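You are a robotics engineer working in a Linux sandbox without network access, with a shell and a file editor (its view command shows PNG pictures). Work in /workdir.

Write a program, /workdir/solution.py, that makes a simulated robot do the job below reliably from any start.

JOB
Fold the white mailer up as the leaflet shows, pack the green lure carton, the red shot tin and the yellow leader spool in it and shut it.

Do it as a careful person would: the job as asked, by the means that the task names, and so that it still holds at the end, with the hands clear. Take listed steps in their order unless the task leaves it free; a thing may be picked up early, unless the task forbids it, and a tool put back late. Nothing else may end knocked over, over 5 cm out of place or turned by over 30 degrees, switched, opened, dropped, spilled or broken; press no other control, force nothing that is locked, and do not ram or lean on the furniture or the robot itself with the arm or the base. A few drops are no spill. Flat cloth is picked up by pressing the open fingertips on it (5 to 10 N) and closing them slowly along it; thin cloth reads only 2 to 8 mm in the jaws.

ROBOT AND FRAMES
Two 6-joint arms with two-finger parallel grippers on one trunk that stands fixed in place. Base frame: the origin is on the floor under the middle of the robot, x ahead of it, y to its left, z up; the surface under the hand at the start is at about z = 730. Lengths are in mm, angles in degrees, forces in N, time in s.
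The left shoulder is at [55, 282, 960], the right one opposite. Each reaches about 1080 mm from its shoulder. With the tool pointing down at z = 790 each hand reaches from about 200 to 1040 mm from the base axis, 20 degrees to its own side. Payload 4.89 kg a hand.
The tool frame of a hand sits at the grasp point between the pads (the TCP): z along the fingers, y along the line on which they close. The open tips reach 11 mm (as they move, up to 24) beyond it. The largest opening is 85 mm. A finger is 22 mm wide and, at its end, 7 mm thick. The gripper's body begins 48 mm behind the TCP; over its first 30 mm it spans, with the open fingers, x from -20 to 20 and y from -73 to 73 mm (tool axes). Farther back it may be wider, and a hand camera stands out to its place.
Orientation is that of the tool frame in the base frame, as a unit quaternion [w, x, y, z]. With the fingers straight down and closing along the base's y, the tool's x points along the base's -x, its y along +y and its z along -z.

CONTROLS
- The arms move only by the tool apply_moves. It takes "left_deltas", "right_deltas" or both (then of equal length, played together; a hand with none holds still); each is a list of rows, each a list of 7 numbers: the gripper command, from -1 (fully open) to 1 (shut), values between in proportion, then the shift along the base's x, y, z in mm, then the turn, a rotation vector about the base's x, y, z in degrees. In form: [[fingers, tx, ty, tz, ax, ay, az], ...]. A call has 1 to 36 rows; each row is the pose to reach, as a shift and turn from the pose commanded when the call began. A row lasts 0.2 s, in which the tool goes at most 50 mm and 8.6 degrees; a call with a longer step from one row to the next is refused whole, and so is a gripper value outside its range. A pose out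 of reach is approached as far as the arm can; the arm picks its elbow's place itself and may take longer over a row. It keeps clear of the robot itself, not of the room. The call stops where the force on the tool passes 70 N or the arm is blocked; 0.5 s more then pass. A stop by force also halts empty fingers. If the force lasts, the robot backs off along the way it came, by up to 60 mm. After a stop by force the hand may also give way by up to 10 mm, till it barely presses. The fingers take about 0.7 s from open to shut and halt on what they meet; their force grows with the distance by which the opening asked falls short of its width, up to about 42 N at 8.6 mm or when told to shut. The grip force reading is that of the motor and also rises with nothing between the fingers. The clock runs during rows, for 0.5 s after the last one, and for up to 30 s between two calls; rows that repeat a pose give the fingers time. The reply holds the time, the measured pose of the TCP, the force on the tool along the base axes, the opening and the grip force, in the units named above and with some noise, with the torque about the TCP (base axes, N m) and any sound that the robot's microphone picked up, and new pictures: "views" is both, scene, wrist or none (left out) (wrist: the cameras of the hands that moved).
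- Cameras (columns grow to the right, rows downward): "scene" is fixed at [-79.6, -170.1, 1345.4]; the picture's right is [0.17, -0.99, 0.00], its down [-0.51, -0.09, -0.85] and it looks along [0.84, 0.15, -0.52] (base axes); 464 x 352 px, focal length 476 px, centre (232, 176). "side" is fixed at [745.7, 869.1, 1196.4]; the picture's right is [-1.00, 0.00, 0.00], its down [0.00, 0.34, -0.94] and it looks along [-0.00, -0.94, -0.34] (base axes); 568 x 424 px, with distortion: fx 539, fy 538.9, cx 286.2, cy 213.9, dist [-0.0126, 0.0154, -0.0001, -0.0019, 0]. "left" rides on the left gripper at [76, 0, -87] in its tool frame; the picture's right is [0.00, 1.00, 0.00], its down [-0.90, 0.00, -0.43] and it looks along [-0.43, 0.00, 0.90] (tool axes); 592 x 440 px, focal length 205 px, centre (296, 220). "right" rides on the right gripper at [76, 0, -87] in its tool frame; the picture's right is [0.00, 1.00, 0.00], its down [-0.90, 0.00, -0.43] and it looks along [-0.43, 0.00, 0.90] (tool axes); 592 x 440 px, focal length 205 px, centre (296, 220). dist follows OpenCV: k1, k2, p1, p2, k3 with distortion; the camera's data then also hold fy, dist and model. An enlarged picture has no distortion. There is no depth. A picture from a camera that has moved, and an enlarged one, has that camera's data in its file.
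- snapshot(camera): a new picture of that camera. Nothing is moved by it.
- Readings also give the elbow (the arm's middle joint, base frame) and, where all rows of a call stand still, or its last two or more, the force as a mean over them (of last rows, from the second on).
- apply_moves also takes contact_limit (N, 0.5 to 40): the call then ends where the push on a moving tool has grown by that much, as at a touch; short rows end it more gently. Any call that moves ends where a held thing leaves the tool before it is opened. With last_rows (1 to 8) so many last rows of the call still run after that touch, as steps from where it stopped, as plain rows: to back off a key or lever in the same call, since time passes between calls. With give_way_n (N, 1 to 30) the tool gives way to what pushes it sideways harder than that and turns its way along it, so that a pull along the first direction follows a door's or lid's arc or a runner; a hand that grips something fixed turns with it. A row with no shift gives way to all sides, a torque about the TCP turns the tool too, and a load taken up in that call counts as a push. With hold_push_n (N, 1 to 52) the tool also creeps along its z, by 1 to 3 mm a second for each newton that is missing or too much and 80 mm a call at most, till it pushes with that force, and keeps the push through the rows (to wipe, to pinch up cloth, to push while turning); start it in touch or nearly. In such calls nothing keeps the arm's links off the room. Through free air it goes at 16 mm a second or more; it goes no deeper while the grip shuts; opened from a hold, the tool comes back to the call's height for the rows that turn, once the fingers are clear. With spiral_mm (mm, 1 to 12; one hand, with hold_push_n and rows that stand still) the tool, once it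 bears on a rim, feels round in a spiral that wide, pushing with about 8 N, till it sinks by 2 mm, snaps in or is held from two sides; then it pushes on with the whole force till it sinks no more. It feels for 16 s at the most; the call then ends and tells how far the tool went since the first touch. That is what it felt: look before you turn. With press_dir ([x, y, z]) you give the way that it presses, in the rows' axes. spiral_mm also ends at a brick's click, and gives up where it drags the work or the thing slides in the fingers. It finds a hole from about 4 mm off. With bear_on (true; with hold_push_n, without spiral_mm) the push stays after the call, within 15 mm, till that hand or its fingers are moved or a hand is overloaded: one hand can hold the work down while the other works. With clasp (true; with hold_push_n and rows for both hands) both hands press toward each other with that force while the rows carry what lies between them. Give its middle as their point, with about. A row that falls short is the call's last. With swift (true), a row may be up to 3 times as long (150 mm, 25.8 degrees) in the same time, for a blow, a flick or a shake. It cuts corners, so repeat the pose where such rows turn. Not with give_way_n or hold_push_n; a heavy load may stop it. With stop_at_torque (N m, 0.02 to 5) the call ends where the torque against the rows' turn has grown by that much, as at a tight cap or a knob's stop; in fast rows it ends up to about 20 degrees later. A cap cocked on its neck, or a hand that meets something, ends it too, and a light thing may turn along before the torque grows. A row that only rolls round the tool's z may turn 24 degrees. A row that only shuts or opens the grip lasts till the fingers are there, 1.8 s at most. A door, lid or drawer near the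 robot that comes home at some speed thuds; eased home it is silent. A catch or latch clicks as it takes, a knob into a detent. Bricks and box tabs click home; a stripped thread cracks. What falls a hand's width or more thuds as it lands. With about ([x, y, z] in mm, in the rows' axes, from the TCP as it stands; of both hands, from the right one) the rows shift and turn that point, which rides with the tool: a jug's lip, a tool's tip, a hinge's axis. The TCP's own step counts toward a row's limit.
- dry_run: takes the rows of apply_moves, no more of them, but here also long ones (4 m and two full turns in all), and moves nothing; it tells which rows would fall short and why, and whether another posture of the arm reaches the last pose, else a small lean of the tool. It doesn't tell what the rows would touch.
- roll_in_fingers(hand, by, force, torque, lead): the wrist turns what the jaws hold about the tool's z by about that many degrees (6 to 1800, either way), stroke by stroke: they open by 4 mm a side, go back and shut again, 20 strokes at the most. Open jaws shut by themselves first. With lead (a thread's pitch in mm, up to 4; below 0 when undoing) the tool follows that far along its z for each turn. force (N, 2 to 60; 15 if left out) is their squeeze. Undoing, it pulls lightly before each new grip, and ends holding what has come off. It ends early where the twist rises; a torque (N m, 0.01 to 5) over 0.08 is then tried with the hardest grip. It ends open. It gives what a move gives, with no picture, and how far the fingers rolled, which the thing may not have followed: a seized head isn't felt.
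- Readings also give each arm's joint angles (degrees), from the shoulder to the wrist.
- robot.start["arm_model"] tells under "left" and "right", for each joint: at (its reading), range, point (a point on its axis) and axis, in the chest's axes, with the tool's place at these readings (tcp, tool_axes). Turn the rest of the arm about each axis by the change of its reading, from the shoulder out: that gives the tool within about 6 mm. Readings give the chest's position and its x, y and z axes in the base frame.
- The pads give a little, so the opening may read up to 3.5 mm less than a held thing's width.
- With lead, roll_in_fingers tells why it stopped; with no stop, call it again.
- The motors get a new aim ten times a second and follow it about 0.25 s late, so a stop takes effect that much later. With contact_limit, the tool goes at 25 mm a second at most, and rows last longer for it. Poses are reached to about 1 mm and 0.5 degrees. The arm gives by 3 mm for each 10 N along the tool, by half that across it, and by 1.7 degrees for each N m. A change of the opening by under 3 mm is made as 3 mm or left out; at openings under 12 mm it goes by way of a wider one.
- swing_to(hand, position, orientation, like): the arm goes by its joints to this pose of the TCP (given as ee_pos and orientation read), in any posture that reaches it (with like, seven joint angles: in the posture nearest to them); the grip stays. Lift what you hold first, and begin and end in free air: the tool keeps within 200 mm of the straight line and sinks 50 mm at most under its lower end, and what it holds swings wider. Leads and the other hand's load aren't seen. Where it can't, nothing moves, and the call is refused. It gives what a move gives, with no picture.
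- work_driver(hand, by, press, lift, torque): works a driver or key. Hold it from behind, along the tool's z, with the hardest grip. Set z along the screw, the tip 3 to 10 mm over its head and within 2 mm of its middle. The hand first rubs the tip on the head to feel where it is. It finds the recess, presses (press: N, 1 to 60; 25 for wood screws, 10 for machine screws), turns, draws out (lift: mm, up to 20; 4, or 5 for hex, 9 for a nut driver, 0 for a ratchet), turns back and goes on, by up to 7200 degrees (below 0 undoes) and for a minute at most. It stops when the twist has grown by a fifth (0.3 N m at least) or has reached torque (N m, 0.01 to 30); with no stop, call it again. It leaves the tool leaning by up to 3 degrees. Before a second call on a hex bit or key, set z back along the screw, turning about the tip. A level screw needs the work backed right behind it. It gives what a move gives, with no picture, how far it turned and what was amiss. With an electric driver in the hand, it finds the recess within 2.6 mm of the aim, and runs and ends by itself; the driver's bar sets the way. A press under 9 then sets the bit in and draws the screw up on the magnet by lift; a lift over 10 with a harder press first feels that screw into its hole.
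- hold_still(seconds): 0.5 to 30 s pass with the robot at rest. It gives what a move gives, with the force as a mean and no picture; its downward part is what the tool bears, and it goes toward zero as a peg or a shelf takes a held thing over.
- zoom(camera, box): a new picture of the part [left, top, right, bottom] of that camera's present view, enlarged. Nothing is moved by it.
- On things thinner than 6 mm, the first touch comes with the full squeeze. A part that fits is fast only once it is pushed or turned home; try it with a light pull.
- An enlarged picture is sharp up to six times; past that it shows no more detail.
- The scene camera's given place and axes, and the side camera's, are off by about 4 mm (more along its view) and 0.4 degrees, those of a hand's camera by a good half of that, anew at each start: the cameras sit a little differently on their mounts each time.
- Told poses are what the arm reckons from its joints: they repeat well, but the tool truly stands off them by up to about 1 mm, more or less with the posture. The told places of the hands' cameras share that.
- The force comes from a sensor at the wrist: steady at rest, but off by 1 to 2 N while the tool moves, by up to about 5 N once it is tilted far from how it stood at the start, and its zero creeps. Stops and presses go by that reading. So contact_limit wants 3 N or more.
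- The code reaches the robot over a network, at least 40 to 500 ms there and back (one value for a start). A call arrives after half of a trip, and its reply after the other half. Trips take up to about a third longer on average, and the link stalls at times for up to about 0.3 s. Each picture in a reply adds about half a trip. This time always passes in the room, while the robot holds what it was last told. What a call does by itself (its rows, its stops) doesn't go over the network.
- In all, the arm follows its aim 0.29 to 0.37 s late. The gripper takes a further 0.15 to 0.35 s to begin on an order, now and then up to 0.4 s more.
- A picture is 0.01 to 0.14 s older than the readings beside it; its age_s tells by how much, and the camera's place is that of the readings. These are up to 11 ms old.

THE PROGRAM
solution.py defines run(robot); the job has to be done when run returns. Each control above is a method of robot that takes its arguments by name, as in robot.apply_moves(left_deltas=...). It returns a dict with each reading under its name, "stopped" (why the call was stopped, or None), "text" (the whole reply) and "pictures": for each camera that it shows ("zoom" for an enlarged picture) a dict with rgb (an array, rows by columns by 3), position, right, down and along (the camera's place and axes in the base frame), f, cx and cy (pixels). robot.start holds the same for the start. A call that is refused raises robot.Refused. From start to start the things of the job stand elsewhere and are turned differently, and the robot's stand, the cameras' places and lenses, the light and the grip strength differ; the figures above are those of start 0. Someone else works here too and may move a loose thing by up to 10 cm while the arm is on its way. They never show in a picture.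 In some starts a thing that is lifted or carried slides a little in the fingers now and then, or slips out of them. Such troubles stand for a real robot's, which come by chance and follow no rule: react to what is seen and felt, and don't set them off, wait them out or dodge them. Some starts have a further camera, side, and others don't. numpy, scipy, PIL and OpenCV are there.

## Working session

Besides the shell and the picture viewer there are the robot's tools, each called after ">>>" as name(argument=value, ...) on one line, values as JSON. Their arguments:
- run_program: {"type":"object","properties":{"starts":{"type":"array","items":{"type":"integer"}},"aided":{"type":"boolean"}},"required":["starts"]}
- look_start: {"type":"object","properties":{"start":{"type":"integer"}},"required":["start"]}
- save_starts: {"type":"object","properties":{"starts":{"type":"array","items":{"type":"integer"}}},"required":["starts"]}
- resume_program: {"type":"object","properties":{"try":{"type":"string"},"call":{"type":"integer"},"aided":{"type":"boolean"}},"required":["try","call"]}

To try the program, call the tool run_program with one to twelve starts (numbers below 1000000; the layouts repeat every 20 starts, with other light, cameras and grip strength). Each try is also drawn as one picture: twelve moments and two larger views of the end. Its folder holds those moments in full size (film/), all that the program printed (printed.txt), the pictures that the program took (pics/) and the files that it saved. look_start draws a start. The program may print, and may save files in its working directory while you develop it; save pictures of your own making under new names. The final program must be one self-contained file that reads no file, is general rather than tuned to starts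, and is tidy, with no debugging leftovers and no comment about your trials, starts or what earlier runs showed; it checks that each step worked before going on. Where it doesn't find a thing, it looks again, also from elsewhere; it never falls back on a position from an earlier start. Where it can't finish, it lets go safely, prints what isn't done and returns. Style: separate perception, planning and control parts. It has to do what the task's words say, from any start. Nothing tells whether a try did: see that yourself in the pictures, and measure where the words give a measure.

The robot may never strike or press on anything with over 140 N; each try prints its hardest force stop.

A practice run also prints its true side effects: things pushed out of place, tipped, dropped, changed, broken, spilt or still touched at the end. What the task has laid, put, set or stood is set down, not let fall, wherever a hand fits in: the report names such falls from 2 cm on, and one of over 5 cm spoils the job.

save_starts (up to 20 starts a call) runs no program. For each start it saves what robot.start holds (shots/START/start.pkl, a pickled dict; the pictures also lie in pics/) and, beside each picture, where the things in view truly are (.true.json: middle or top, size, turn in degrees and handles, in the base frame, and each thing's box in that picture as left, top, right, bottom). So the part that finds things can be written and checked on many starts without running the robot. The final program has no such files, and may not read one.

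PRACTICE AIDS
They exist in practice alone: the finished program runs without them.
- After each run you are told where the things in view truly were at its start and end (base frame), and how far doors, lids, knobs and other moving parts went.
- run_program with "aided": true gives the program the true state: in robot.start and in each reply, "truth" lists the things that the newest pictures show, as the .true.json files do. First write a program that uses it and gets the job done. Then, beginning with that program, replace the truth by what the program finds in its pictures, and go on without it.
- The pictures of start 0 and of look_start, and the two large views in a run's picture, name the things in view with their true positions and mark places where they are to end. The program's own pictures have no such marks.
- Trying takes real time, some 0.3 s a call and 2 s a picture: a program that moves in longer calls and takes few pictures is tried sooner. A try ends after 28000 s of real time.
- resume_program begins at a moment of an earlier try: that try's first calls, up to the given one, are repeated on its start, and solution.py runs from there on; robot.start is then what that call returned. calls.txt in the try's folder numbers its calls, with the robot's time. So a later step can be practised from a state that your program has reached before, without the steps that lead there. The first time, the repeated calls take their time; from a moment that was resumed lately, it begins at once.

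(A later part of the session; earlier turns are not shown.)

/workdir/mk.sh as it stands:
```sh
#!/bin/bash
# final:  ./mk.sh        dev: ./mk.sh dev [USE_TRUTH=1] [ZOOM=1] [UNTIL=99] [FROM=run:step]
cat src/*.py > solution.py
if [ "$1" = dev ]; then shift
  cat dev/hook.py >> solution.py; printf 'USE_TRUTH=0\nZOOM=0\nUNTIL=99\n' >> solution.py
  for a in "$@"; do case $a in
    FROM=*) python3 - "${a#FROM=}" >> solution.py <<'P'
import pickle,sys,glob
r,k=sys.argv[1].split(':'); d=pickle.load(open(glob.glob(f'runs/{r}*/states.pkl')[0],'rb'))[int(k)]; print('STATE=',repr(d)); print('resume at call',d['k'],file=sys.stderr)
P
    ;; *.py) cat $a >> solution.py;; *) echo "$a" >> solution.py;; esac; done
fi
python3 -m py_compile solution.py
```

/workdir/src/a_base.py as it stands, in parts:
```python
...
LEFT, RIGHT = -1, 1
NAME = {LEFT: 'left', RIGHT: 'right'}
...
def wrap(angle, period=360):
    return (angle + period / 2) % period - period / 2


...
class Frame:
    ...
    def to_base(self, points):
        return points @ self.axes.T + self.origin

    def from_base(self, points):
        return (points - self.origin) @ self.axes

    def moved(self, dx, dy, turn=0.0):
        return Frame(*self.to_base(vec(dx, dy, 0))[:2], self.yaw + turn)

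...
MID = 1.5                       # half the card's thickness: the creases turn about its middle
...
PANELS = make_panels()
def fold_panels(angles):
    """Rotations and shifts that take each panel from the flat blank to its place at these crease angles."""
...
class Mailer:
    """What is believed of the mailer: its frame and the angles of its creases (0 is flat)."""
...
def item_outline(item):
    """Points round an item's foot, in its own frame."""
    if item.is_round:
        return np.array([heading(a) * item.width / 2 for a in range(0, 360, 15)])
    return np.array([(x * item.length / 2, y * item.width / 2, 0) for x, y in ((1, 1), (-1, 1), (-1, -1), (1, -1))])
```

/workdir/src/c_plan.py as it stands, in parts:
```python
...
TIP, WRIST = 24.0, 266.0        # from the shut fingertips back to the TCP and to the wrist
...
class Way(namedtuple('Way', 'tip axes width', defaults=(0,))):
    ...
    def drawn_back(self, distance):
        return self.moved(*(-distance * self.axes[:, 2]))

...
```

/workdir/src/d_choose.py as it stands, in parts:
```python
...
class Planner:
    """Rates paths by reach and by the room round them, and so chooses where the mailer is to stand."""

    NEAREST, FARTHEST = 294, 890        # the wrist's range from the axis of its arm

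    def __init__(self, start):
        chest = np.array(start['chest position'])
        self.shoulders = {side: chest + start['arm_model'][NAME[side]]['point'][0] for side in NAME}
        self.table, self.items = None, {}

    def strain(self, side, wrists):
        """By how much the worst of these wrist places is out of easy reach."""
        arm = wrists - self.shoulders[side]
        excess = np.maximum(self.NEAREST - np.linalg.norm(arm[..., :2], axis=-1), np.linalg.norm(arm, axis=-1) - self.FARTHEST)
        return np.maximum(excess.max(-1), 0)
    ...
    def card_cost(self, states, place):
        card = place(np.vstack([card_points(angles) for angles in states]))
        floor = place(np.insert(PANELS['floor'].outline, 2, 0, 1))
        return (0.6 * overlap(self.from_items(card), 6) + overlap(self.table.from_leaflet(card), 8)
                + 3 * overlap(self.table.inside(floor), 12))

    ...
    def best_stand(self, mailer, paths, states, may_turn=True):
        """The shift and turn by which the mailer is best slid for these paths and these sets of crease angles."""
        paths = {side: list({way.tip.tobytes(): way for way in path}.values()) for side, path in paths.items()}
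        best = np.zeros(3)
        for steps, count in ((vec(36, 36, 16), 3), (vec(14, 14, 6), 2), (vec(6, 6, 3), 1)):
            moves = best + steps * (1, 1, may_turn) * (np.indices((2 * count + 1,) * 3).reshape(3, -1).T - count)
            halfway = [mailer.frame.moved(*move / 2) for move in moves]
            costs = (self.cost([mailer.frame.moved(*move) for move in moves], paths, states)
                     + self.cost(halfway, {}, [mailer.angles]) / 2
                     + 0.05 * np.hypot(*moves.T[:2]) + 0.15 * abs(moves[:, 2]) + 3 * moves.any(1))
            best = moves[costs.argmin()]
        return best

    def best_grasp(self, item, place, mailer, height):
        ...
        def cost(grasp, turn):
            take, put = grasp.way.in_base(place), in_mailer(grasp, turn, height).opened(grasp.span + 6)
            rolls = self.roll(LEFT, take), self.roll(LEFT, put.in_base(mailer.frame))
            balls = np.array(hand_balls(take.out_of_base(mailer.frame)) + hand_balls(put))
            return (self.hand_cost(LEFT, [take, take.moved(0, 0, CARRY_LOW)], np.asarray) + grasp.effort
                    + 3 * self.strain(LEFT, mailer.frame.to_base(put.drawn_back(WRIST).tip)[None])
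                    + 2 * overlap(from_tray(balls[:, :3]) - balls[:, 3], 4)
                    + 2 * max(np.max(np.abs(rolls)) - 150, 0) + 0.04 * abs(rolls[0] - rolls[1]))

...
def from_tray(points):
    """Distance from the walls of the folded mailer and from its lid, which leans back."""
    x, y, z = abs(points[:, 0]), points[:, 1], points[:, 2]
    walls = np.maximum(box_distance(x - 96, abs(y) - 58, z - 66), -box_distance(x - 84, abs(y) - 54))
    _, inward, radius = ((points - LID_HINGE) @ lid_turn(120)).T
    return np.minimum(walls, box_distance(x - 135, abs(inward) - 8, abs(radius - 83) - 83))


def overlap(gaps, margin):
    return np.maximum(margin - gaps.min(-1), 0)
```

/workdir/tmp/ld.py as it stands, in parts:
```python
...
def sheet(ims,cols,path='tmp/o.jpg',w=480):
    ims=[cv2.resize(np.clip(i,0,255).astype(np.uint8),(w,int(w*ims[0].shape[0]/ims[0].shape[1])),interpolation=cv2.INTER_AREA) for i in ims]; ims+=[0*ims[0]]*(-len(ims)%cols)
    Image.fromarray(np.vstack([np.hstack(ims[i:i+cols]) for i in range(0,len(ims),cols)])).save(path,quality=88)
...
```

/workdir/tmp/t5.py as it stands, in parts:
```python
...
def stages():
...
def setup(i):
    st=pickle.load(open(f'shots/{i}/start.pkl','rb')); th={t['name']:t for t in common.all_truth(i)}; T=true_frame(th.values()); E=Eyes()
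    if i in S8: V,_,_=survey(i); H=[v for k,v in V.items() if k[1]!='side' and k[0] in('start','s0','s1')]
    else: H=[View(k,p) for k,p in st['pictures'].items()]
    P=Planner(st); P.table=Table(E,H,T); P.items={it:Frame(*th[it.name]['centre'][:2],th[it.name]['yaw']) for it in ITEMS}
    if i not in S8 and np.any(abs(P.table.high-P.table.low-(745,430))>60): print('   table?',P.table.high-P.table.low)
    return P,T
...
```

```bash
cd /workdir && cat dev/hook.py tmp/ld.py tmp/t5.py tmp/t6.py; nproc; free -g; ls runs | tail -20
```

```text
# ---------------------------------------------------------------- dev hook
import pickle, base64, zlib, traceback
np.set_printoptions(precision=1, suppress=True, linewidth=200)
CREASE={'back wall':'back','front wall':'front','lid':'lid','tuck flap':'tuck'}
for _s in ('left','right'): CREASE|={f'{_s} {a}':f'{_s} {b}' for a,b in (('front ear','front ear'),('back ear','back ear'),('lid wing','wing'),('outer wall','outer'),('wall top','top'),('inner wall','inner'))}
def short(n): return ''.join(w[0] for w in n.split()).upper() if ' ' in n else n[:2]
class Spy:
    def __init__(s,r,k=0): s._r=r; s.k=k; s.truth={}; s.t=r.start.get('time_s',0); s.note(r.start); s.log=open('moves.txt','w')
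    def note(s,rep):
        for t in rep.get('truth') or []: s.truth[t['name']]=(t,s.k)
    def __getattr__(s,n):
        v=getattr(s._r,n)
        if n in ('start','Refused'): return v
        def f(**kw):
            s.k+=1; rep=v(**kw); s.note(rep); s.t=rep.get('time_s',s.t)
            if n=='apply_moves':
                s.moved=s.k; x=[l[:230] for l in rep['text'].split('\n') if 'out of reach' in l or l.startswith('stopped')]
                if x and 'as much as was asked' not in x[0] or rep.get('heard'): print(f'   !{s.k}',rep.get('heard') or '',*x)
            return rep
        return f
    def fresh(s): return {n:t for n,(t,k) in s.truth.items() if k>getattr(s,'moved',-1)}
def true_mailer(T,old):
    P=[];B=[]; ang={CREASE[n[13:]]:t['now'] for n,t in T.items() if n[13:] in CREASE and 'now' in t}
    for n,loc in (('back wall',(0,HY)),('front wall',(0,-HY)),('right outer wall',(HX,0)),('left outer wall',(-HX,0))):
        if 'white mailer '+n in T: P.append(loc); B.append(T['white mailer '+n]['pivot'][:2])
    if 'white mailer' in T: P.append((0,0)); B.append(T['white mailer']['centre'][:2])
    if len(P)<3: return Mailer(old.frame,old.angles|ang),ang
    P=np.array(P,float);B=np.array(B,float);a=P-P.mean(0);b=B-B.mean(0)
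    th=np.degrees(np.arctan2((a[:,0]*b[:,1]-a[:,1]*b[:,0]).sum(),(a*b).sum()))
    return Mailer(Frame(*(B.mean(0)-rot(Z,th)[:2,:2]@P.mean(0)),th),old.angles|ang),ang
def fr(f): return (f.x,f.y,f.yaw)
def show(a): return ' '.join(f'{short(n)}{v:.0f}' for n,v in a.items() if abs(v)>1.5)
def dump_state(job):
    P=job.planner; t=P.table
    d=dict(frame=fr(job.mailer.frame),angles=job.mailer.angles,mounts=job.eyes.mounts,aims={s:tuple(w) for s,w in job.arms.aims.items()},stack=job.stack,
      items={i.name:fr(f) for i,f in P.items.items()},shoulders=P.shoulders,table=dict(frame=fr(t.frame),low=t.low,high=t.high,leaflet=t.leaflet,glow=t.grid.low),
      reply={k:v for k,v in job.arms.reply.items() if k not in('pictures','truth','arm_model')},first=[(v.camera,{k:(x if k!='rgb' else np.zeros_like(x)) for k,x in v.data.items()}) for v in job.first_views])
    return base64.b64encode(zlib.compress(pickle.dumps(d))).decode()
def load_state(robot,txt):
    d=pickle.loads(zlib.decompress(base64.b64decode(txt))); job=DevJob.__new__(DevJob)
    job.arms=Arms.__new__(Arms); job.arms.robot=robot; job.arms.reply=d['reply']; job.arms.heard=''; job.arms.aims={s:Way(*w) for s,w in d['aims'].items()}
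    job.eyes=Eyes(); job.eyes.mounts=d['mounts']; P=job.planner=Planner.__new__(Planner); P.shoulders=d['shoulders']; P.items={i:Frame(*d['items'][i.name]) for i in ITEMS if i.name in d['items']}
    t=P.table=Table.__new__(Table); x=d['table']; t.frame=Frame(*x['frame']); t.low,t.high,t.leaflet=x['low'],x['high'],x['leaflet']; t.grid=Grid(x['glow'],x['glow']+1400,4)
    job.mailer=Mailer(Frame(*d['frame']),d['angles']); job.stack=d['stack']; job.first_views=[View(*v) for v in d['first']]
    return job
class DevJob(Job):
    def move(self,paths,step=40,**o):
        try: return Job.move(self,paths,step,**o)
        finally:
            A=self.arms; R=A.robot; F=self.mailer.frame
            R.log.write(f'{R.k} t{R.t:.1f} '+' | '.join(f"{NAME[s][0]}{'*' if s in paths else ' '}{A.measured(s).out_of_base(F).tip} e{A.measured(s).out_of_base(F).tip-A.aim(s,F).tip} F{A.force(s)@F.axes} w{A.width(s)}" for s in NAME)+'\n'); R.log.flush()
    def slide_for(self,*a):
        f=self.mailer.frame; Job.slide_for(self,*a)
        if f is not self.mailer.frame: print('   slide',f.offset(self.mailer.frame).round())
    def inspect(self,*creases,**kw):
        R=self.arms.robot; old=Mailer(self.mailer.frame,self.mailer.angles); views=[]; look=self.arms.look
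        def spy_look(*c): v=look(*c); views.extend(v); return v
        self.arms.look=spy_look; out=None
        try:
            if USE_TRUTH: self.arms.look('left','right')
            else: out=Job.inspect(self,*creases,**kw)
        finally: del self.arms.look
        if ZOOM:
            sc=[v for v in self.first_views if v.camera=='scene'][0]; views.append(self.arms.look_closer(sc,old.frame.to_base(vec(0,30,70)),170,np.zeros(6)))
        true,ang=true_mailer(R.fresh(),old)
        pickle.dump(dict(views=[(v.camera,v.data) for v in views],old=(fr(old.frame),old.angles),true=(fr(true.frame),true.angles),seen=ang,mounts=self.eyes.mounts,creases=creases,step=R.step,things=R.fresh()),open(f'look{R.k:03d}.pkl','wb'))
        msg=f'   look{R.k} reckon{true.frame.offset(old.frame)} {show(ang)}'
        if USE_TRUTH: self.mailer=true
        else: msg+=f' | vision{true.frame.offset(self.mailer.frame)} '+' '.join(f'{short(c)}{self.mailer.angles.get(c,0):.0f}' for c in creases)
        print(msg); return out
def run(robot):
    st=globals().get('STATE'); R=Spy(robot,st['k'] if st else 0); job=load_state(R,st['state']) if st else DevJob(R); states={}
    for i,(name,step) in enumerate(job.steps()):
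        if st and i<st['step']: continue
        if i>=UNTIL: break
        R.step=name
        if job.mailer:
            states[i]=dict(k=R.k,step=i,state=dump_state(job)); pickle.dump(states,open('states.pkl','wb'))
        print(f'{i}@{R.k} t{R.t:.0f} {name}')
        try: step()
        except Exception as e:
            print('FAILED',R.k,repr(e)[:300],[f'{f.name}:{f.lineno}' for f in traceback.extract_tb(e.__traceback__)][1:])
            if job.mailer:
                try:
                    vs=job.arms.look('scene','left','right'); t,a=true_mailer(R.fresh(),job.mailer); print('   now',t.frame.offset(job.mailer.frame),show(a),[job.arms.width(s) for s in NAME])
                except Exception as e2: print(e2)
            return
    print('END',R.k,R.t)
import sys,pickle,time,glob; sys.path.insert(0,'tmp'); import common
from PIL import Image
for f in sorted(glob.glob('src/*.py')): exec(compile(open(f).read(),f,'exec'))
np.set_printoptions(precision=1,suppress=True,linewidth=220)
def true_frame(things):
    P=[];B=[]
    for t in things:
        n=t['name']
        if n=='white mailer': P.append((0,0)); B.append(t['centre'][:2])
        elif 'pivot' in t and 'mailer' in n:
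            loc={'lid':(0,119.4),'tuck flap':(0,229),'back wall':(0,HY),'front wall':(0,-HY),'right outer wall':(HX,0),'left outer wall':(-HX,0),'right wall top':(156.3,0),'left wall top':(-156.3,0),'right inner wall':(163,0),'left inner wall':(-163,0)}.get(n[13:])
            if loc: P.append(loc); B.append(t['pivot'][:2])
    P=np.array(P,float);B=np.array(B,float);a=P-P.mean(0);b=B-B.mean(0)
    th=np.degrees(np.arctan2((a[:,0]*b[:,1]-a[:,1]*b[:,0]).sum(),(a*b).sum()))
    return Frame(*(B.mean(0)-rot(Z,th)[:2,:2]@P.mean(0)),th)
def survey(i):
    d=pickle.load(open(f'runs/042_start{i}/survey.pkl','rb'))
    V={('start',k):View(k,p) for k,p in d['start']['pictures'].items()}
    V.update({(t,c):View(c,p) for t,c,p in d['views']})
    th={t['name']:t for t in d['truth']+d['truth2']+common.all_truth(i)}
    return V,true_frame(th.values()),th
def sheet(ims,cols,path='tmp/o.jpg',w=480):
    ims=[cv2.resize(np.clip(i,0,255).astype(np.uint8),(w,int(w*ims[0].shape[0]/ims[0].shape[1])),interpolation=cv2.INTER_AREA) for i in ims]; ims+=[0*ims[0]]*(-len(ims)%cols)
    Image.fromarray(np.vstack([np.hstack(ims[i:i+cols]) for i in range(0,len(ims),cols)])).save(path,quality=88)
S8=(0,4,5,7,9,12,13,16)
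exec(open('tmp/ld.py').read())
def flat(legs): return [w for l in legs for w in l]
def stages():
    up={'front':90,'back':86,'lid':-34,'left back ear':-29,'right back ear':-29}
    r=up|{'right back ear':90,'right front ear':90,'right outer':90,'right top':90,'right inner':90}
    full=r|{'left back ear':90,'left front ear':90,'left outer':90,'left top':90,'left inner':90}
    def sidework(sd):
        legs=side_raise(sd); return back_ear(sd)+front_ear(sd)+flat(l[0] for l in legs)+flat(side_roll(sd,75)), flat(l[1] for l in legs)
    a,b=sidework(RIGHT); c,d=sidework(LEFT)
    return [('back',{'front':90,'back':41},{LEFT:[holding_front(25),holding_front(-3)],RIGHT:flat(back_fold(41))},[{'front':90,'back':41},up]),
      ('right',up,{RIGHT:a,LEFT:b},[up]),('left',r,{LEFT:c,RIGHT:d},[r]),
      ('close',full,{RIGHT:tuck_grasp(RIGHT,124,60)+[holding_tuck(RIGHT,78)]+flat(wing_fold(RIGHT,78))+BACKSTOP,LEFT:flat(wing_fold(LEFT,85))+tuck_grasp(LEFT,78,40)+flat(tuck_fold())+flat(lid_shut(80,56))},[full])]
def parts(P,F,paths,states):
    o=''
    for sd,path in paths.items():
        B=np.array([b for w in path for b in hand_balls(w)]); M=F.to_base(B[:,:3]); r=B[:,3]
        W=F.to_base(np.array([w.drawn_back(WRIST).tip for w in path]))-P.shoulders[sd]
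        for n,v,lim in (('near',np.linalg.norm(W[:,:2],axis=1).min()-280,15),('far',910-np.linalg.norm(W,axis=1).max(),15),('leaf',(P.table.from_leaflet(M)-r).min(),8),('item',(P.from_items(M)-r).min(),5),('rear',(P.table.before_far_edge(M)-r).min(),-10)):
            if v<lim: o+=f' {NAME[sd][0]}{n}{v:.0f}'
    C=F.to_base(np.vstack([card_points(a) for a in states])); fl=F.to_base(np.insert(PANELS['floor'].outline,2,0,1))
    for n,v,lim in (('citem',P.from_items(C).min(),2),('cleaf',P.table.from_leaflet(C).min(),2),('edge',P.table.inside(fl).min(),8)):
        if v<lim: o+=f' {n}{v:.0f}'
    return o
def setup(i):
    st=pickle.load(open(f'shots/{i}/start.pkl','rb')); th={t['name']:t for t in common.all_truth(i)}; T=true_frame(th.values()); E=Eyes()
    if i in S8: V,_,_=survey(i); H=[v for k,v in V.items() if k[1]!='side' and k[0] in('start','s0','s1')]
    else: H=[View(k,p) for k,p in st['pictures'].items()]
    P=Planner(st); P.table=Table(E,H,T); P.items={it:Frame(*th[it.name]['centre'][:2],th[it.name]['yaw']) for it in ITEMS}
    if i not in S8 and np.any(abs(P.table.high-P.table.low-(745,430))>60): print('   table?',P.table.high-P.table.low)
    return P,T
if __name__=='__main__':
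  for i in map(int,sys.argv[1:]) if sys.argv[1:] else range(20):
    P,T=setup(i); F=T; tb=P.table
    o=f'{i} tab{wrap(tb.frame.yaw-T.yaw):.0f} {tb.low.round()} {tb.high.round()} leaf{np.round(tb.leaflet[1:]) if tb.leaflet else None} A:'+parts(P,T,{LEFT:flat(front_lift())+[floor_swing(a,12) for a in (30,60,98)],RIGHT:[PRESS_FLOOR,PRESS_BACK]},[{}])+'\n    '
    for n,now,paths,states in stages():
        t=time.time(); mv=P.best_stand(Mailer(F,now),paths,states); F=F.moved(*mv); o+=f' {n}{T.offset(F).round().astype(int)}'+parts(P,F,paths,states)
    print(o,f'{time.time()-t:.1f}s')
import sys; a=sys.argv; __name__='x'; exec(open('tmp/t5.py').read())
for i in range(20):
    P,T=setup(i); F=T
    for n,now,paths,states in stages(): F=F.moved(*P.best_stand(Mailer(F,now),paths,states))
    o=f'{i} {T.offset(F).round().astype(int)}'; h=3
    for it in ITEMS:
        pl=P.items.pop(it); t=time.time(); g,turn=P.best_grasp(it,pl,Mailer(F),h); take=g.way.in_base(pl); put=in_mailer(g,turn,h); h+=it.height
        B=np.array(hand_balls(put.opened(g.span+6))); z=g.way.axes
        o+=f' | {it.colour[0]} sp{g.span} w{g.way.width} lean{-np.degrees(np.arcsin(z[2,0])):.0f} tilt{np.degrees(np.arcsin(z[2,1])):.0f} roll{P.roll(LEFT,take):.0f}>{P.roll(LEFT,put.in_base(F)):.0f} tray{(from_tray(B[:,:3])-B[:,3]).min():.0f}'+parts(P,Frame(0,0,0),{LEFT:[take.out_of_base(Frame(0,0,0))]},[{}]).split(' cl')[0].split(' edge')[0]
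    print(o,f'{time.time()-t:.1f}')
2
               total        used        free      shared  buff/cache   available
Mem:               3           0           3           0           0           3
Swap:              0           0           0
030_start6
031_start6
032_start6
033_start6
034_start6
035_start6
036_start6
037_start6
038_start6
039_start6
040_start6
041_start6
042_start0
042_start12
042_start13
042_start16
042_start4
042_start5
042_start7
042_start9
```

```bash
cd /workdir && time python3 tmp/t6.py; cat dev/s5.py | head -80
```

```text
0 [-2 -2  7] | g sp36 w62 lean8 tilt0 roll61>88 tray-6 | r sp64 w85 lean-0 tilt0 roll-67>-5 tray14 | y sp52 w78 lean-16 tilt0 roll-139>-51 tray5 1.0
   table? [837.2 480.8]
1 [  0 -30   0] | g sp36 w62 lean-0 tilt0 roll-26>-98 tray-7 | r sp64 w85 lean-0 tilt0 roll40>-8 tray14 | y sp52 w78 lean-8 tilt0 roll-116>-55 tray11 1.0
   table? [950.4 478. ]
2 [-16 -24   0] | g sp36 w62 lean16 tilt0 roll-58>-99 tray-7 | r sp64 w85 lean-0 tilt0 roll-59>-4 tray14 | y sp52 w78 lean-0 tilt0 roll95>26 tray18 1.0
   table? [840.9 457.9]
3 [-28   0   0] | g sp36 w62 lean-0 tilt0 roll142>89 tray-7 | r sp64 w85 lean-0 tilt0 roll8>-1 tray14 | y sp52 w78 lean-0 tilt0 roll94>89 tray6 1.0
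4 [-53 -77  97] | g sp36 w62 lean-0 tilt0 roll26>10 tray-7 | r sp64 w85 lean-0 tilt0 roll142>100 tray14 | y sp52 w78 lean-0 tilt0 roll23>-30 tray11 1.0
5 [110  -9   3] | g sp36 w62 lean16 tilt0 roll-20>-94 tray-7 | r sp64 w85 lean24 tilt8 roll-10>7 tray8 | y sp52 w78 lean16 tilt0 roll15>-9 tray15 0.9
   table? [837.2 486.5]
6 [ 50 -36   0] | g sp36 w62 lean-0 tilt0 roll149>81 tray-7 | r sp64 w85 lean-0 tilt0 roll-47>-9 tray14 | y sp52 w78 lean-0 tilt0 roll-3>81 tray6 1.0
7 [ -8 -86   0] | g sp36 w62 lean-0 tilt0 roll-43>-90 tray-7 | r sp64 w85 lean8 tilt0 roll71>-0 tray14 | y sp52 w78 lean-0 tilt0 roll48>50 tray11 0.9
   table? [831.6 475.2]
8 [  0 -94   0] | g sp36 w62 lean8 tilt0 roll15>98 tray-6 | r sp64 w85 lean-0 tilt0 roll12>5 tray14 | y sp52 w78 lean-0 tilt0 roll23>55 tray11 1.0
9 [ -2 -27  -4] | g sp36 w62 lean-0 tilt0 roll-137>-84 tray-7 | r sp64 w85 lean-0 tilt0 roll10>6 tray14 | y sp52 w78 lean-0 tilt0 roll126>136 tray11 0.9
   table? [834.4 472.3]
10 [  8 -58   0] | g sp36 w62 lean-0 tilt0 roll8>82 tray-7 | r sp64 w85 lean-0 tilt0 roll-57>-8 tray14 | y sp52 w78 lean-0 tilt0 roll-128>-98 tray6 1.1
   table? [823.1 466.7]
11 [ 23 -39  19] | g sp36 w62 lean-0 tilt0 roll110>94 tray-7 | r sp64 w85 lean-0 tilt0 roll34>4 tray14 | y sp52 w78 lean16 tilt0 roll-41>-71 tray7 1.0
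12 [-73  -4  -7] | g sp36 w62 lean-0 tilt0 roll12>96 tray-7 | r sp64 w85 lean-0 tilt0 roll87>6 tray14 | y sp52 w78 lean-0 tilt0 roll109>116 tray8 0.9
13 [ 2 -6  0] | g sp36 w62 lean16 tilt0 roll67>81 tray-7 | r sp64 w85 lean-0 tilt0 roll-26>-15 tray14 | y sp52 w78 lean-0 tilt0 roll81>55 tray8 1.0
   table? [837.7 478.6]
14 [  0 -66   0] | g sp36 w62 lean-0 tilt0 roll0>-88 tray-7 | r sp64 w85 lean-0 tilt0 roll75>2 tray14 | y sp52 w78 lean-0 tilt0 roll26>-48 tray11 1.0
   table? [835.7 492.2]
15 [ -6 -66   0] | g sp36 w62 lean-0 tilt0 roll86>98 tray-7 | r sp64 w85 lean24 tilt0 roll17>10 tray9 | y sp52 w78 lean-0 tilt0 roll63>78 tray8 1.0
16 [-41 -38  16] | g sp36 w62 lean-0 tilt0 roll85>88 tray-7 | r sp64 w85 lean-0 tilt0 roll32>-2 tray14 | y sp52 w78 lean-0 tilt0 roll58>-32 tray18 0.9
   table? [830.5 459.5]
17 [-28   2  -7] | g sp36 w62 lean-0 tilt0 roll-23>-89 tray-7 | r sp64 w85 lean-0 tilt0 roll-77>1 tray14 | y sp52 w78 lean-0 tilt0 roll36>-29 tray18 1.0
   table? [891.3 433.4]
18 [127 136 -30] | g sp36 w62 lean-0 tilt0 roll-41>-94 tray-7 | r sp64 w85 lean-0 tilt0 roll17>-4 tray14 | y sp52 w78 lean-0 tilt0 roll13>46 tray11 1.0
   table? [851.4 469.5]
19 [-14 -72 -10] | g sp36 w62 lean-0 tilt0 roll21>89 tray-7 | r sp64 w85 lean-0 tilt0 roll54>-1 tray14 | y sp52 w78 lean-0 tilt0 roll114>109 tray8 1.0
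def local(s,p,yaw): return s.F.T@(A(*p,730)-s.o), yaw-np.degrees(np.arctan2(s.F[1,0],s.F[0,0]))
def pack(s,p,yaw,w,zb,grip=8,drop=0,tag=''):
    "yaw: direction of the camera side (item's long axis); zb: height of the surface it is set on"
    R=tool(hd(yaw)); e=TIP-reach(w); R2=tool(-X); wo=min(w+30,85)
    P=A(p[0],p[1],grip-e)
    s.go(left=[(A(-90,-60,170),),(P+Z*140,R,gcmd(wo)),(P+Z*30,),(P,)]+[(P,R,gcmd(w-9))]*4,step=45); s.rep('grip','left')
    Q=A(0,0,zb+grip-e+drop)
    s.go(left=[(P+Z*40,),(P+Z*125,),(A(0,0,125),R2),(Q+Z*15,),(Q,),(Q,)],step=40); s.rep('set','left'); None
    s.go(left=[(Q,R2,gcmd(w+6))]*3); s.rep('open','left'); s.go(left=[(A(0,0,130),)],step=30)
real	0m43.599s
user	0m42.367s
sys	0m0.728s
```

```bash
cd /workdir && python3 - <<'E'
import re
s=open('src/d_choose.py').read()
s=s.replace("abs(inward) - 8,","abs(inward) - 2,").replace("overlap(from_tray(balls[:, :3]) - balls[:, 3], 4)","overlap(from_tray(balls[:, :3]) - balls[:, 3], 0)")
open('src/d_choose.py','w').write(s)
E
time python3 tmp/t5.py
```

```text
0 tab14 [-597.  -99.] [235. 359.] leaf[-173.  167.] A:
     back[0 0 0] right[0 0 0] left[0 0 0] close[-2 -2  7] 0.1s
   table? [837.2 480.8]
1 tab7 [-611. -147.] [226. 334.] leaf[-184.  107.] A:
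     back[  0 -30   0] right[  0 -30   0] left[  0 -30   0] close[  0 -30   0] 0.2s
   table? [950.4 478. ]
2 tab9 [-724. -133.] [226. 345.] leaf[-144.  153.] A:
     back[  0 -16   0] right[-16 -16   0] rnear15 left[-16 -16   0] close[-16 -24   0] 0.2s
   table? [840.9 457.9]
3 tab7 [-567. -102.] [274. 356.] leaf[-137.  181.] A:
     back[0 0 0] right[-28  22   0] left[-28  22   0] close[-28   0   0] 0.2s
4 tab3 [-594. -187.] [235. 286.] leaf[-170.   88.] A:
     back[ 22 -88   0] right[-72 -50  13] citem-4 left[-72 -50  61] close[-53 -77  97] 0.2s
5 tab4 [-552.  -96.] [280. 359.] leaf[-127.  178.] A:
     back[ 6 -8  0] right[ 6 -8  0] left[  8 -14   3] close[110  -9   3] 0.1s
   table? [837.2 486.5]
6 tab12 [-566. -184.] [272. 303.] leaf[-127.  110.] A:
     back[ 44 -44   0] right[ 42 -44   0] rnear14 left[ 50 -36   0] close[ 50 -36   0] 0.2s
7 tab4 [-615. -185.] [216. 276.] leaf[-189.   86.] A:
     back[ 36 -94   0] right[ 30 -78   0] left[ 30 -78   0] close[ -8 -86   0] 0.2s
   table? [831.6 475.2]
8 tab-1 [-619. -181.] [212. 294.] leaf[-181.   96.] A:
     back[  0 -94   0] right[  0 -94   0] left[  0 -94   0] close[  0 -94   0] 0.2s
9 tab-5 [-608.  -97.] [221. 360.] leaf[-180.  182.] A:
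     back[  6 -28  -4] right[ -2 -27  -4] rnear14 left[ -2 -27  -4] close[ -2 -27  -4] 0.2s
   table? [834.4 472.3]
10 tab13 [-591. -181.] [243. 291.] leaf[-170.  105.] A:
     back[ 30 -58   0] right[ -6 -14   0] left[ 38 -14   0] close[  8 -58   0] rnear14 0.2s
   table? [823.1 466.7]
11 tab20 [-526. -136.] [297. 331.] leaf[-99. 144.] A: cleaf1
     back[ 6 -8  0] right[ 6 -8  0] left[22 -8 16] close[ 23 -39  19] 0.2s
12 tab-8 [-597.  -89.] [233. 359.] leaf[-171.  182.] A:
     back[  0  -6 -13] right[-70  10  -3] left[-70  10  -3] close[-73  -4  -7] 0.2s
13 tab11 [-557. -116.] [272. 351.] leaf[-139.  170.] A:
     back[0 0 0] right[0 0 0] left[0 0 0] close[ 2 -6  0] 0.2s
   table? [837.7 478.6]
14 tab0 [-586. -163.] [251. 316.] leaf[-159.  106.] A:
     back[  0 -66   0] right[  0 -66   0] left[  0 -66   0] close[  0 -66   0] 0.2s
   table? [835.7 492.2]
15 tab-7 [-588. -154.] [248. 338.] leaf[-155.  162.] A: cleaf-4
     back[ -6 -66   0] right[ -6 -66   0] left[ -6 -66   0] close[ -6 -66   0] 0.2s
16 tab23 [-538. -135.] [303. 337.] leaf[-108.  174.] A: citem1
     back[-16  -2   0] right[-52  28  16] rnear14 left[ 4 44 16] close[-41 -38  16] 0.2s
   table? [830.5 459.5]
17 tab-3 [-608. -100.] [222. 359.] leaf[-173.  171.] A:
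     back[  0 -22  -4] right[-20   1  -4] left[-20   1  -4] close[-28   2  -7] 0.2s
   table? [891.3 433.4]
18 tab29 [-575.  -73.] [316. 360.] leaf[-82. 223.] A: lnear-49 edge-21
     back[ 58 122 -10] right[ 58 122 -10] left[ 98 143 -14] close[127 136 -30] 0.2s
   table? [851.4 469.5]
19 tab-6 [-614. -173.] [238. 297.] leaf[-170.  110.] A:
     back[-14 -72 -10] right[-14 -72 -10] left[-14 -72 -10] close[-14 -72 -10] 0.2s
real	0m17.852s
user	0m16.867s
sys	0m0.782s
```

```bash
cd /workdir && python3 - <<'E'
s=open('src/d_choose.py').read()
s=s.replace("""                     + 0.05 * np.hypot(*moves.T[:2]) + 0.15 * abs(moves[:, 2]) + 3 * moves.any(1))""",
"""                     + 0.05 * np.hypot(*moves.T[:2]) + 0.15 * abs(moves[:, 2]) + 3 * moves.any(1)
                     + np.maximum(abs(wrap(mailer.frame.yaw + moves[:, 2] - self.table.frame.yaw)) - self.ASKEW, 0))""")
s=s.replace("""of its arm

""","""of its arm
    ASKEW = 30                          # how far the mailer may stand turned against the table

""")
open('src/d_choose.py','w').write(s)
E
python3 tmp/t5.py 4 11 16 18; ls shots/4/pics; cat > tmp/t7.py <<'E'
import sys; a=sys.argv; __name__='x'; exec(open('tmp/t5.py').read())
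ims=[]
for i in map(int,a[1:]):
    P,T=setup(i); F=T
    for n,now,paths,states in stages():
        F=F.moved(*P.best_stand(Mailer(F,now),paths,states))
        im=np.full((600,800,3),255,np.uint8)
        def px(p): q=P.table.frame.from_base(np.atleast_2d(p)); return np.round(np.c_[q[:,0]*0.7+440,280-q[:,1]*0.7]).astype(np.int32)
        tb=P.table; cv2.polylines(im,[px(tb.frame.to_base(np.array([[tb.low[0],tb.low[1],0],[tb.high[0],tb.low[1],0],[*tb.high,0],[tb.low[0],tb.high[1],0]])))],1,(150,100,0),2)
        l=tb.leaflet; cv2.polylines(im,[px(tb.frame.to_base(np.array([[l[0],l[2],0],[l[1],l[2],0]])))],0,(0,0,0),2)
        for it,f in P.items.items(): cv2.polylines(im,[px(f.to_base(item_outline(it)))],1,(0,160,0),2)
        for p,t,s in zip(PANELS.values(),*fold_panels(now)): cv2.polylines(im,[px(F.to_base(np.insert(p.outline,2,MID,1)@t.T+s))],1,(0,0,255),1)
        for sd in NAME:
            cv2.circle(im,tuple(px(P.shoulders[sd])[0]),int(294*.7),(200,200,200),1)
            for w in paths[sd]: cv2.circle(im,tuple(px(F.to_base(w.drawn_back(WRIST).tip))[0]),2,(255,0,0) if sd==RIGHT else (255,0,255),-1)
        cv2.putText(im,f'{i} {n}',(10,30),0,1,(0,0,0),2); ims.append(im)
sheet(ims,4,w=440)
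E
python3 tmp/t7.py 4 18
```

```text
4 tab3 [-594. -187.] [235. 286.] leaf[-170.   88.] A:
     back[ 22 -88   0] right[-72 -50  13] citem-4 left[59 15 13] close[-65 -53 -20] 0.2s
   table? [823.1 466.7]
11 tab20 [-526. -136.] [297. 331.] leaf[-99. 144.] A: cleaf1
     back[ 6 -8  0] right[ 6 -8  0] left[22 -8 16] close[ 23 -39  19] 0.2s
16 tab23 [-538. -135.] [303. 337.] leaf[-108.  174.] A: citem1
     back[-16  -2   0] right[-52  28  16] rnear14 left[ 4 44 16] close[-41 -38  16] 0.2s
   table? [891.3 433.4]
18 tab29 [-575.  -73.] [316. 360.] leaf[-82. 223.] A: lnear-49 edge-21
     back[ 74 122  -6] right[ 74 122   0] left[ 82 158  48] lnear15 close[169 117  23] rrear-12 0.2s
000_left.json
000_left.png
000_left.true.json
000_right.json
000_right.png
000_right.true.json
000_scene.json
000_scene.png
000_scene.true.json
000_side.json
000_side.png
000_side.true.json
   table? [891.3 433.4]
```

View /workdir/tmp/o.jpg

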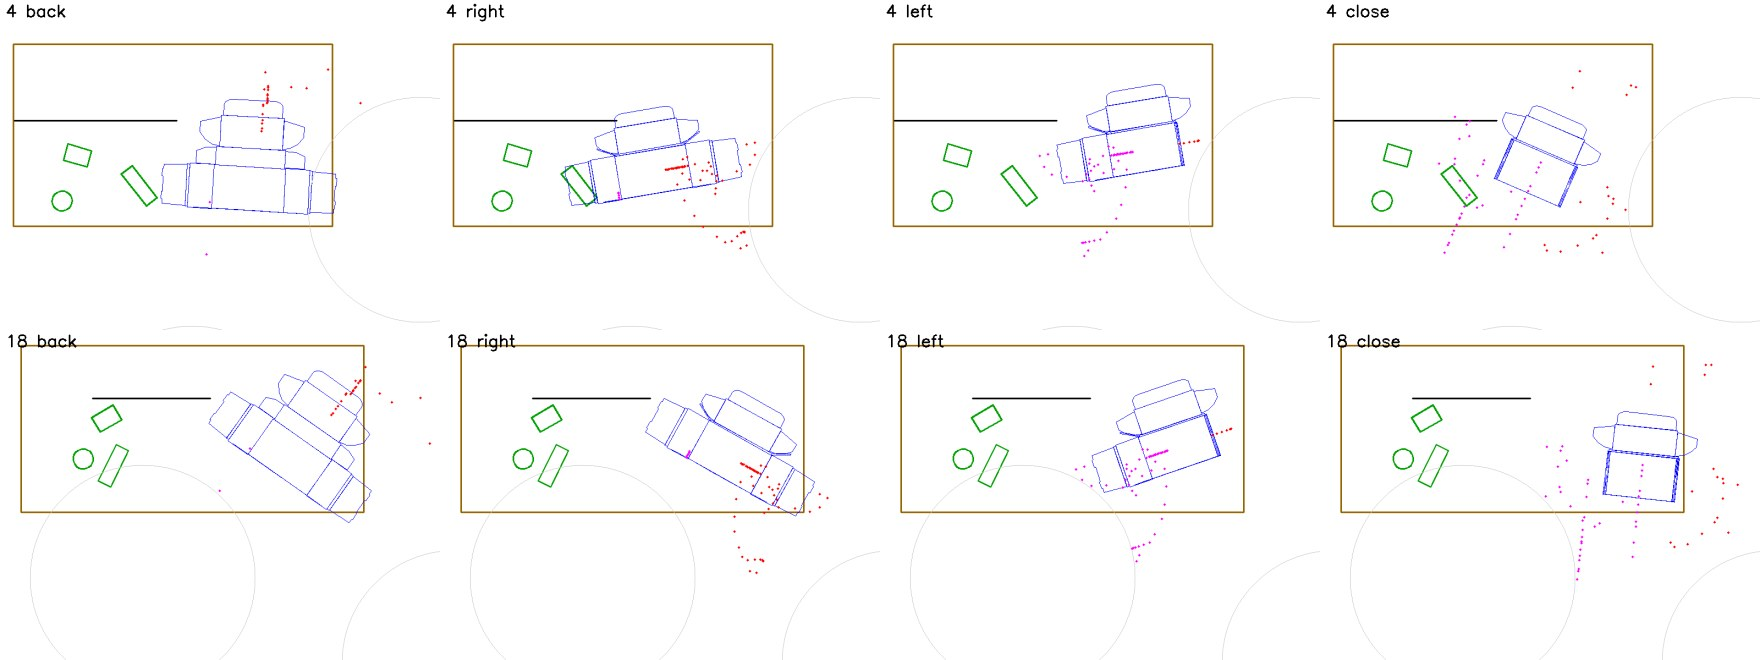

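```bash
cd /workdir && sed -i 's/return (0.6 \* overlap(self.from_items(card), 6)/return (1.5 * overlap(self.from_items(card), 6)/' src/d_choose.py && python3 tmp/t5.py 4 16 7 12 && ./mk.sh dev USE_TRUTH=1 ZOOM=1
```

```text
4 tab3 [-594. -187.] [235. 286.] leaf[-170.   88.] A:
     back[ 22 -88   0] right[-44  26   3] rnear14 cleaf-7 left[ -6 -16   7] close[ -68 -102    7] rnear15 0.2s
16 tab23 [-538. -135.] [303. 337.] leaf[-108.  174.] A: citem1
     back[-16  -2   0] right[-52  34  16] left[21 70 22] close[-44 -43  18] 0.2s
7 tab4 [-615. -185.] [216. 276.] leaf[-189.   86.] A:
     back[ 36 -94   0] right[ 30 -78   0] left[ 30 -78   0] close[ -8 -86   0] 0.2s
12 tab-8 [-597.  -89.] [233. 359.] leaf[-171.  182.] A:
     back[  0  -6 -13] right[-70  10  -3] left[-70  10  -3] close[-73  -4  -7] 0.2s
```

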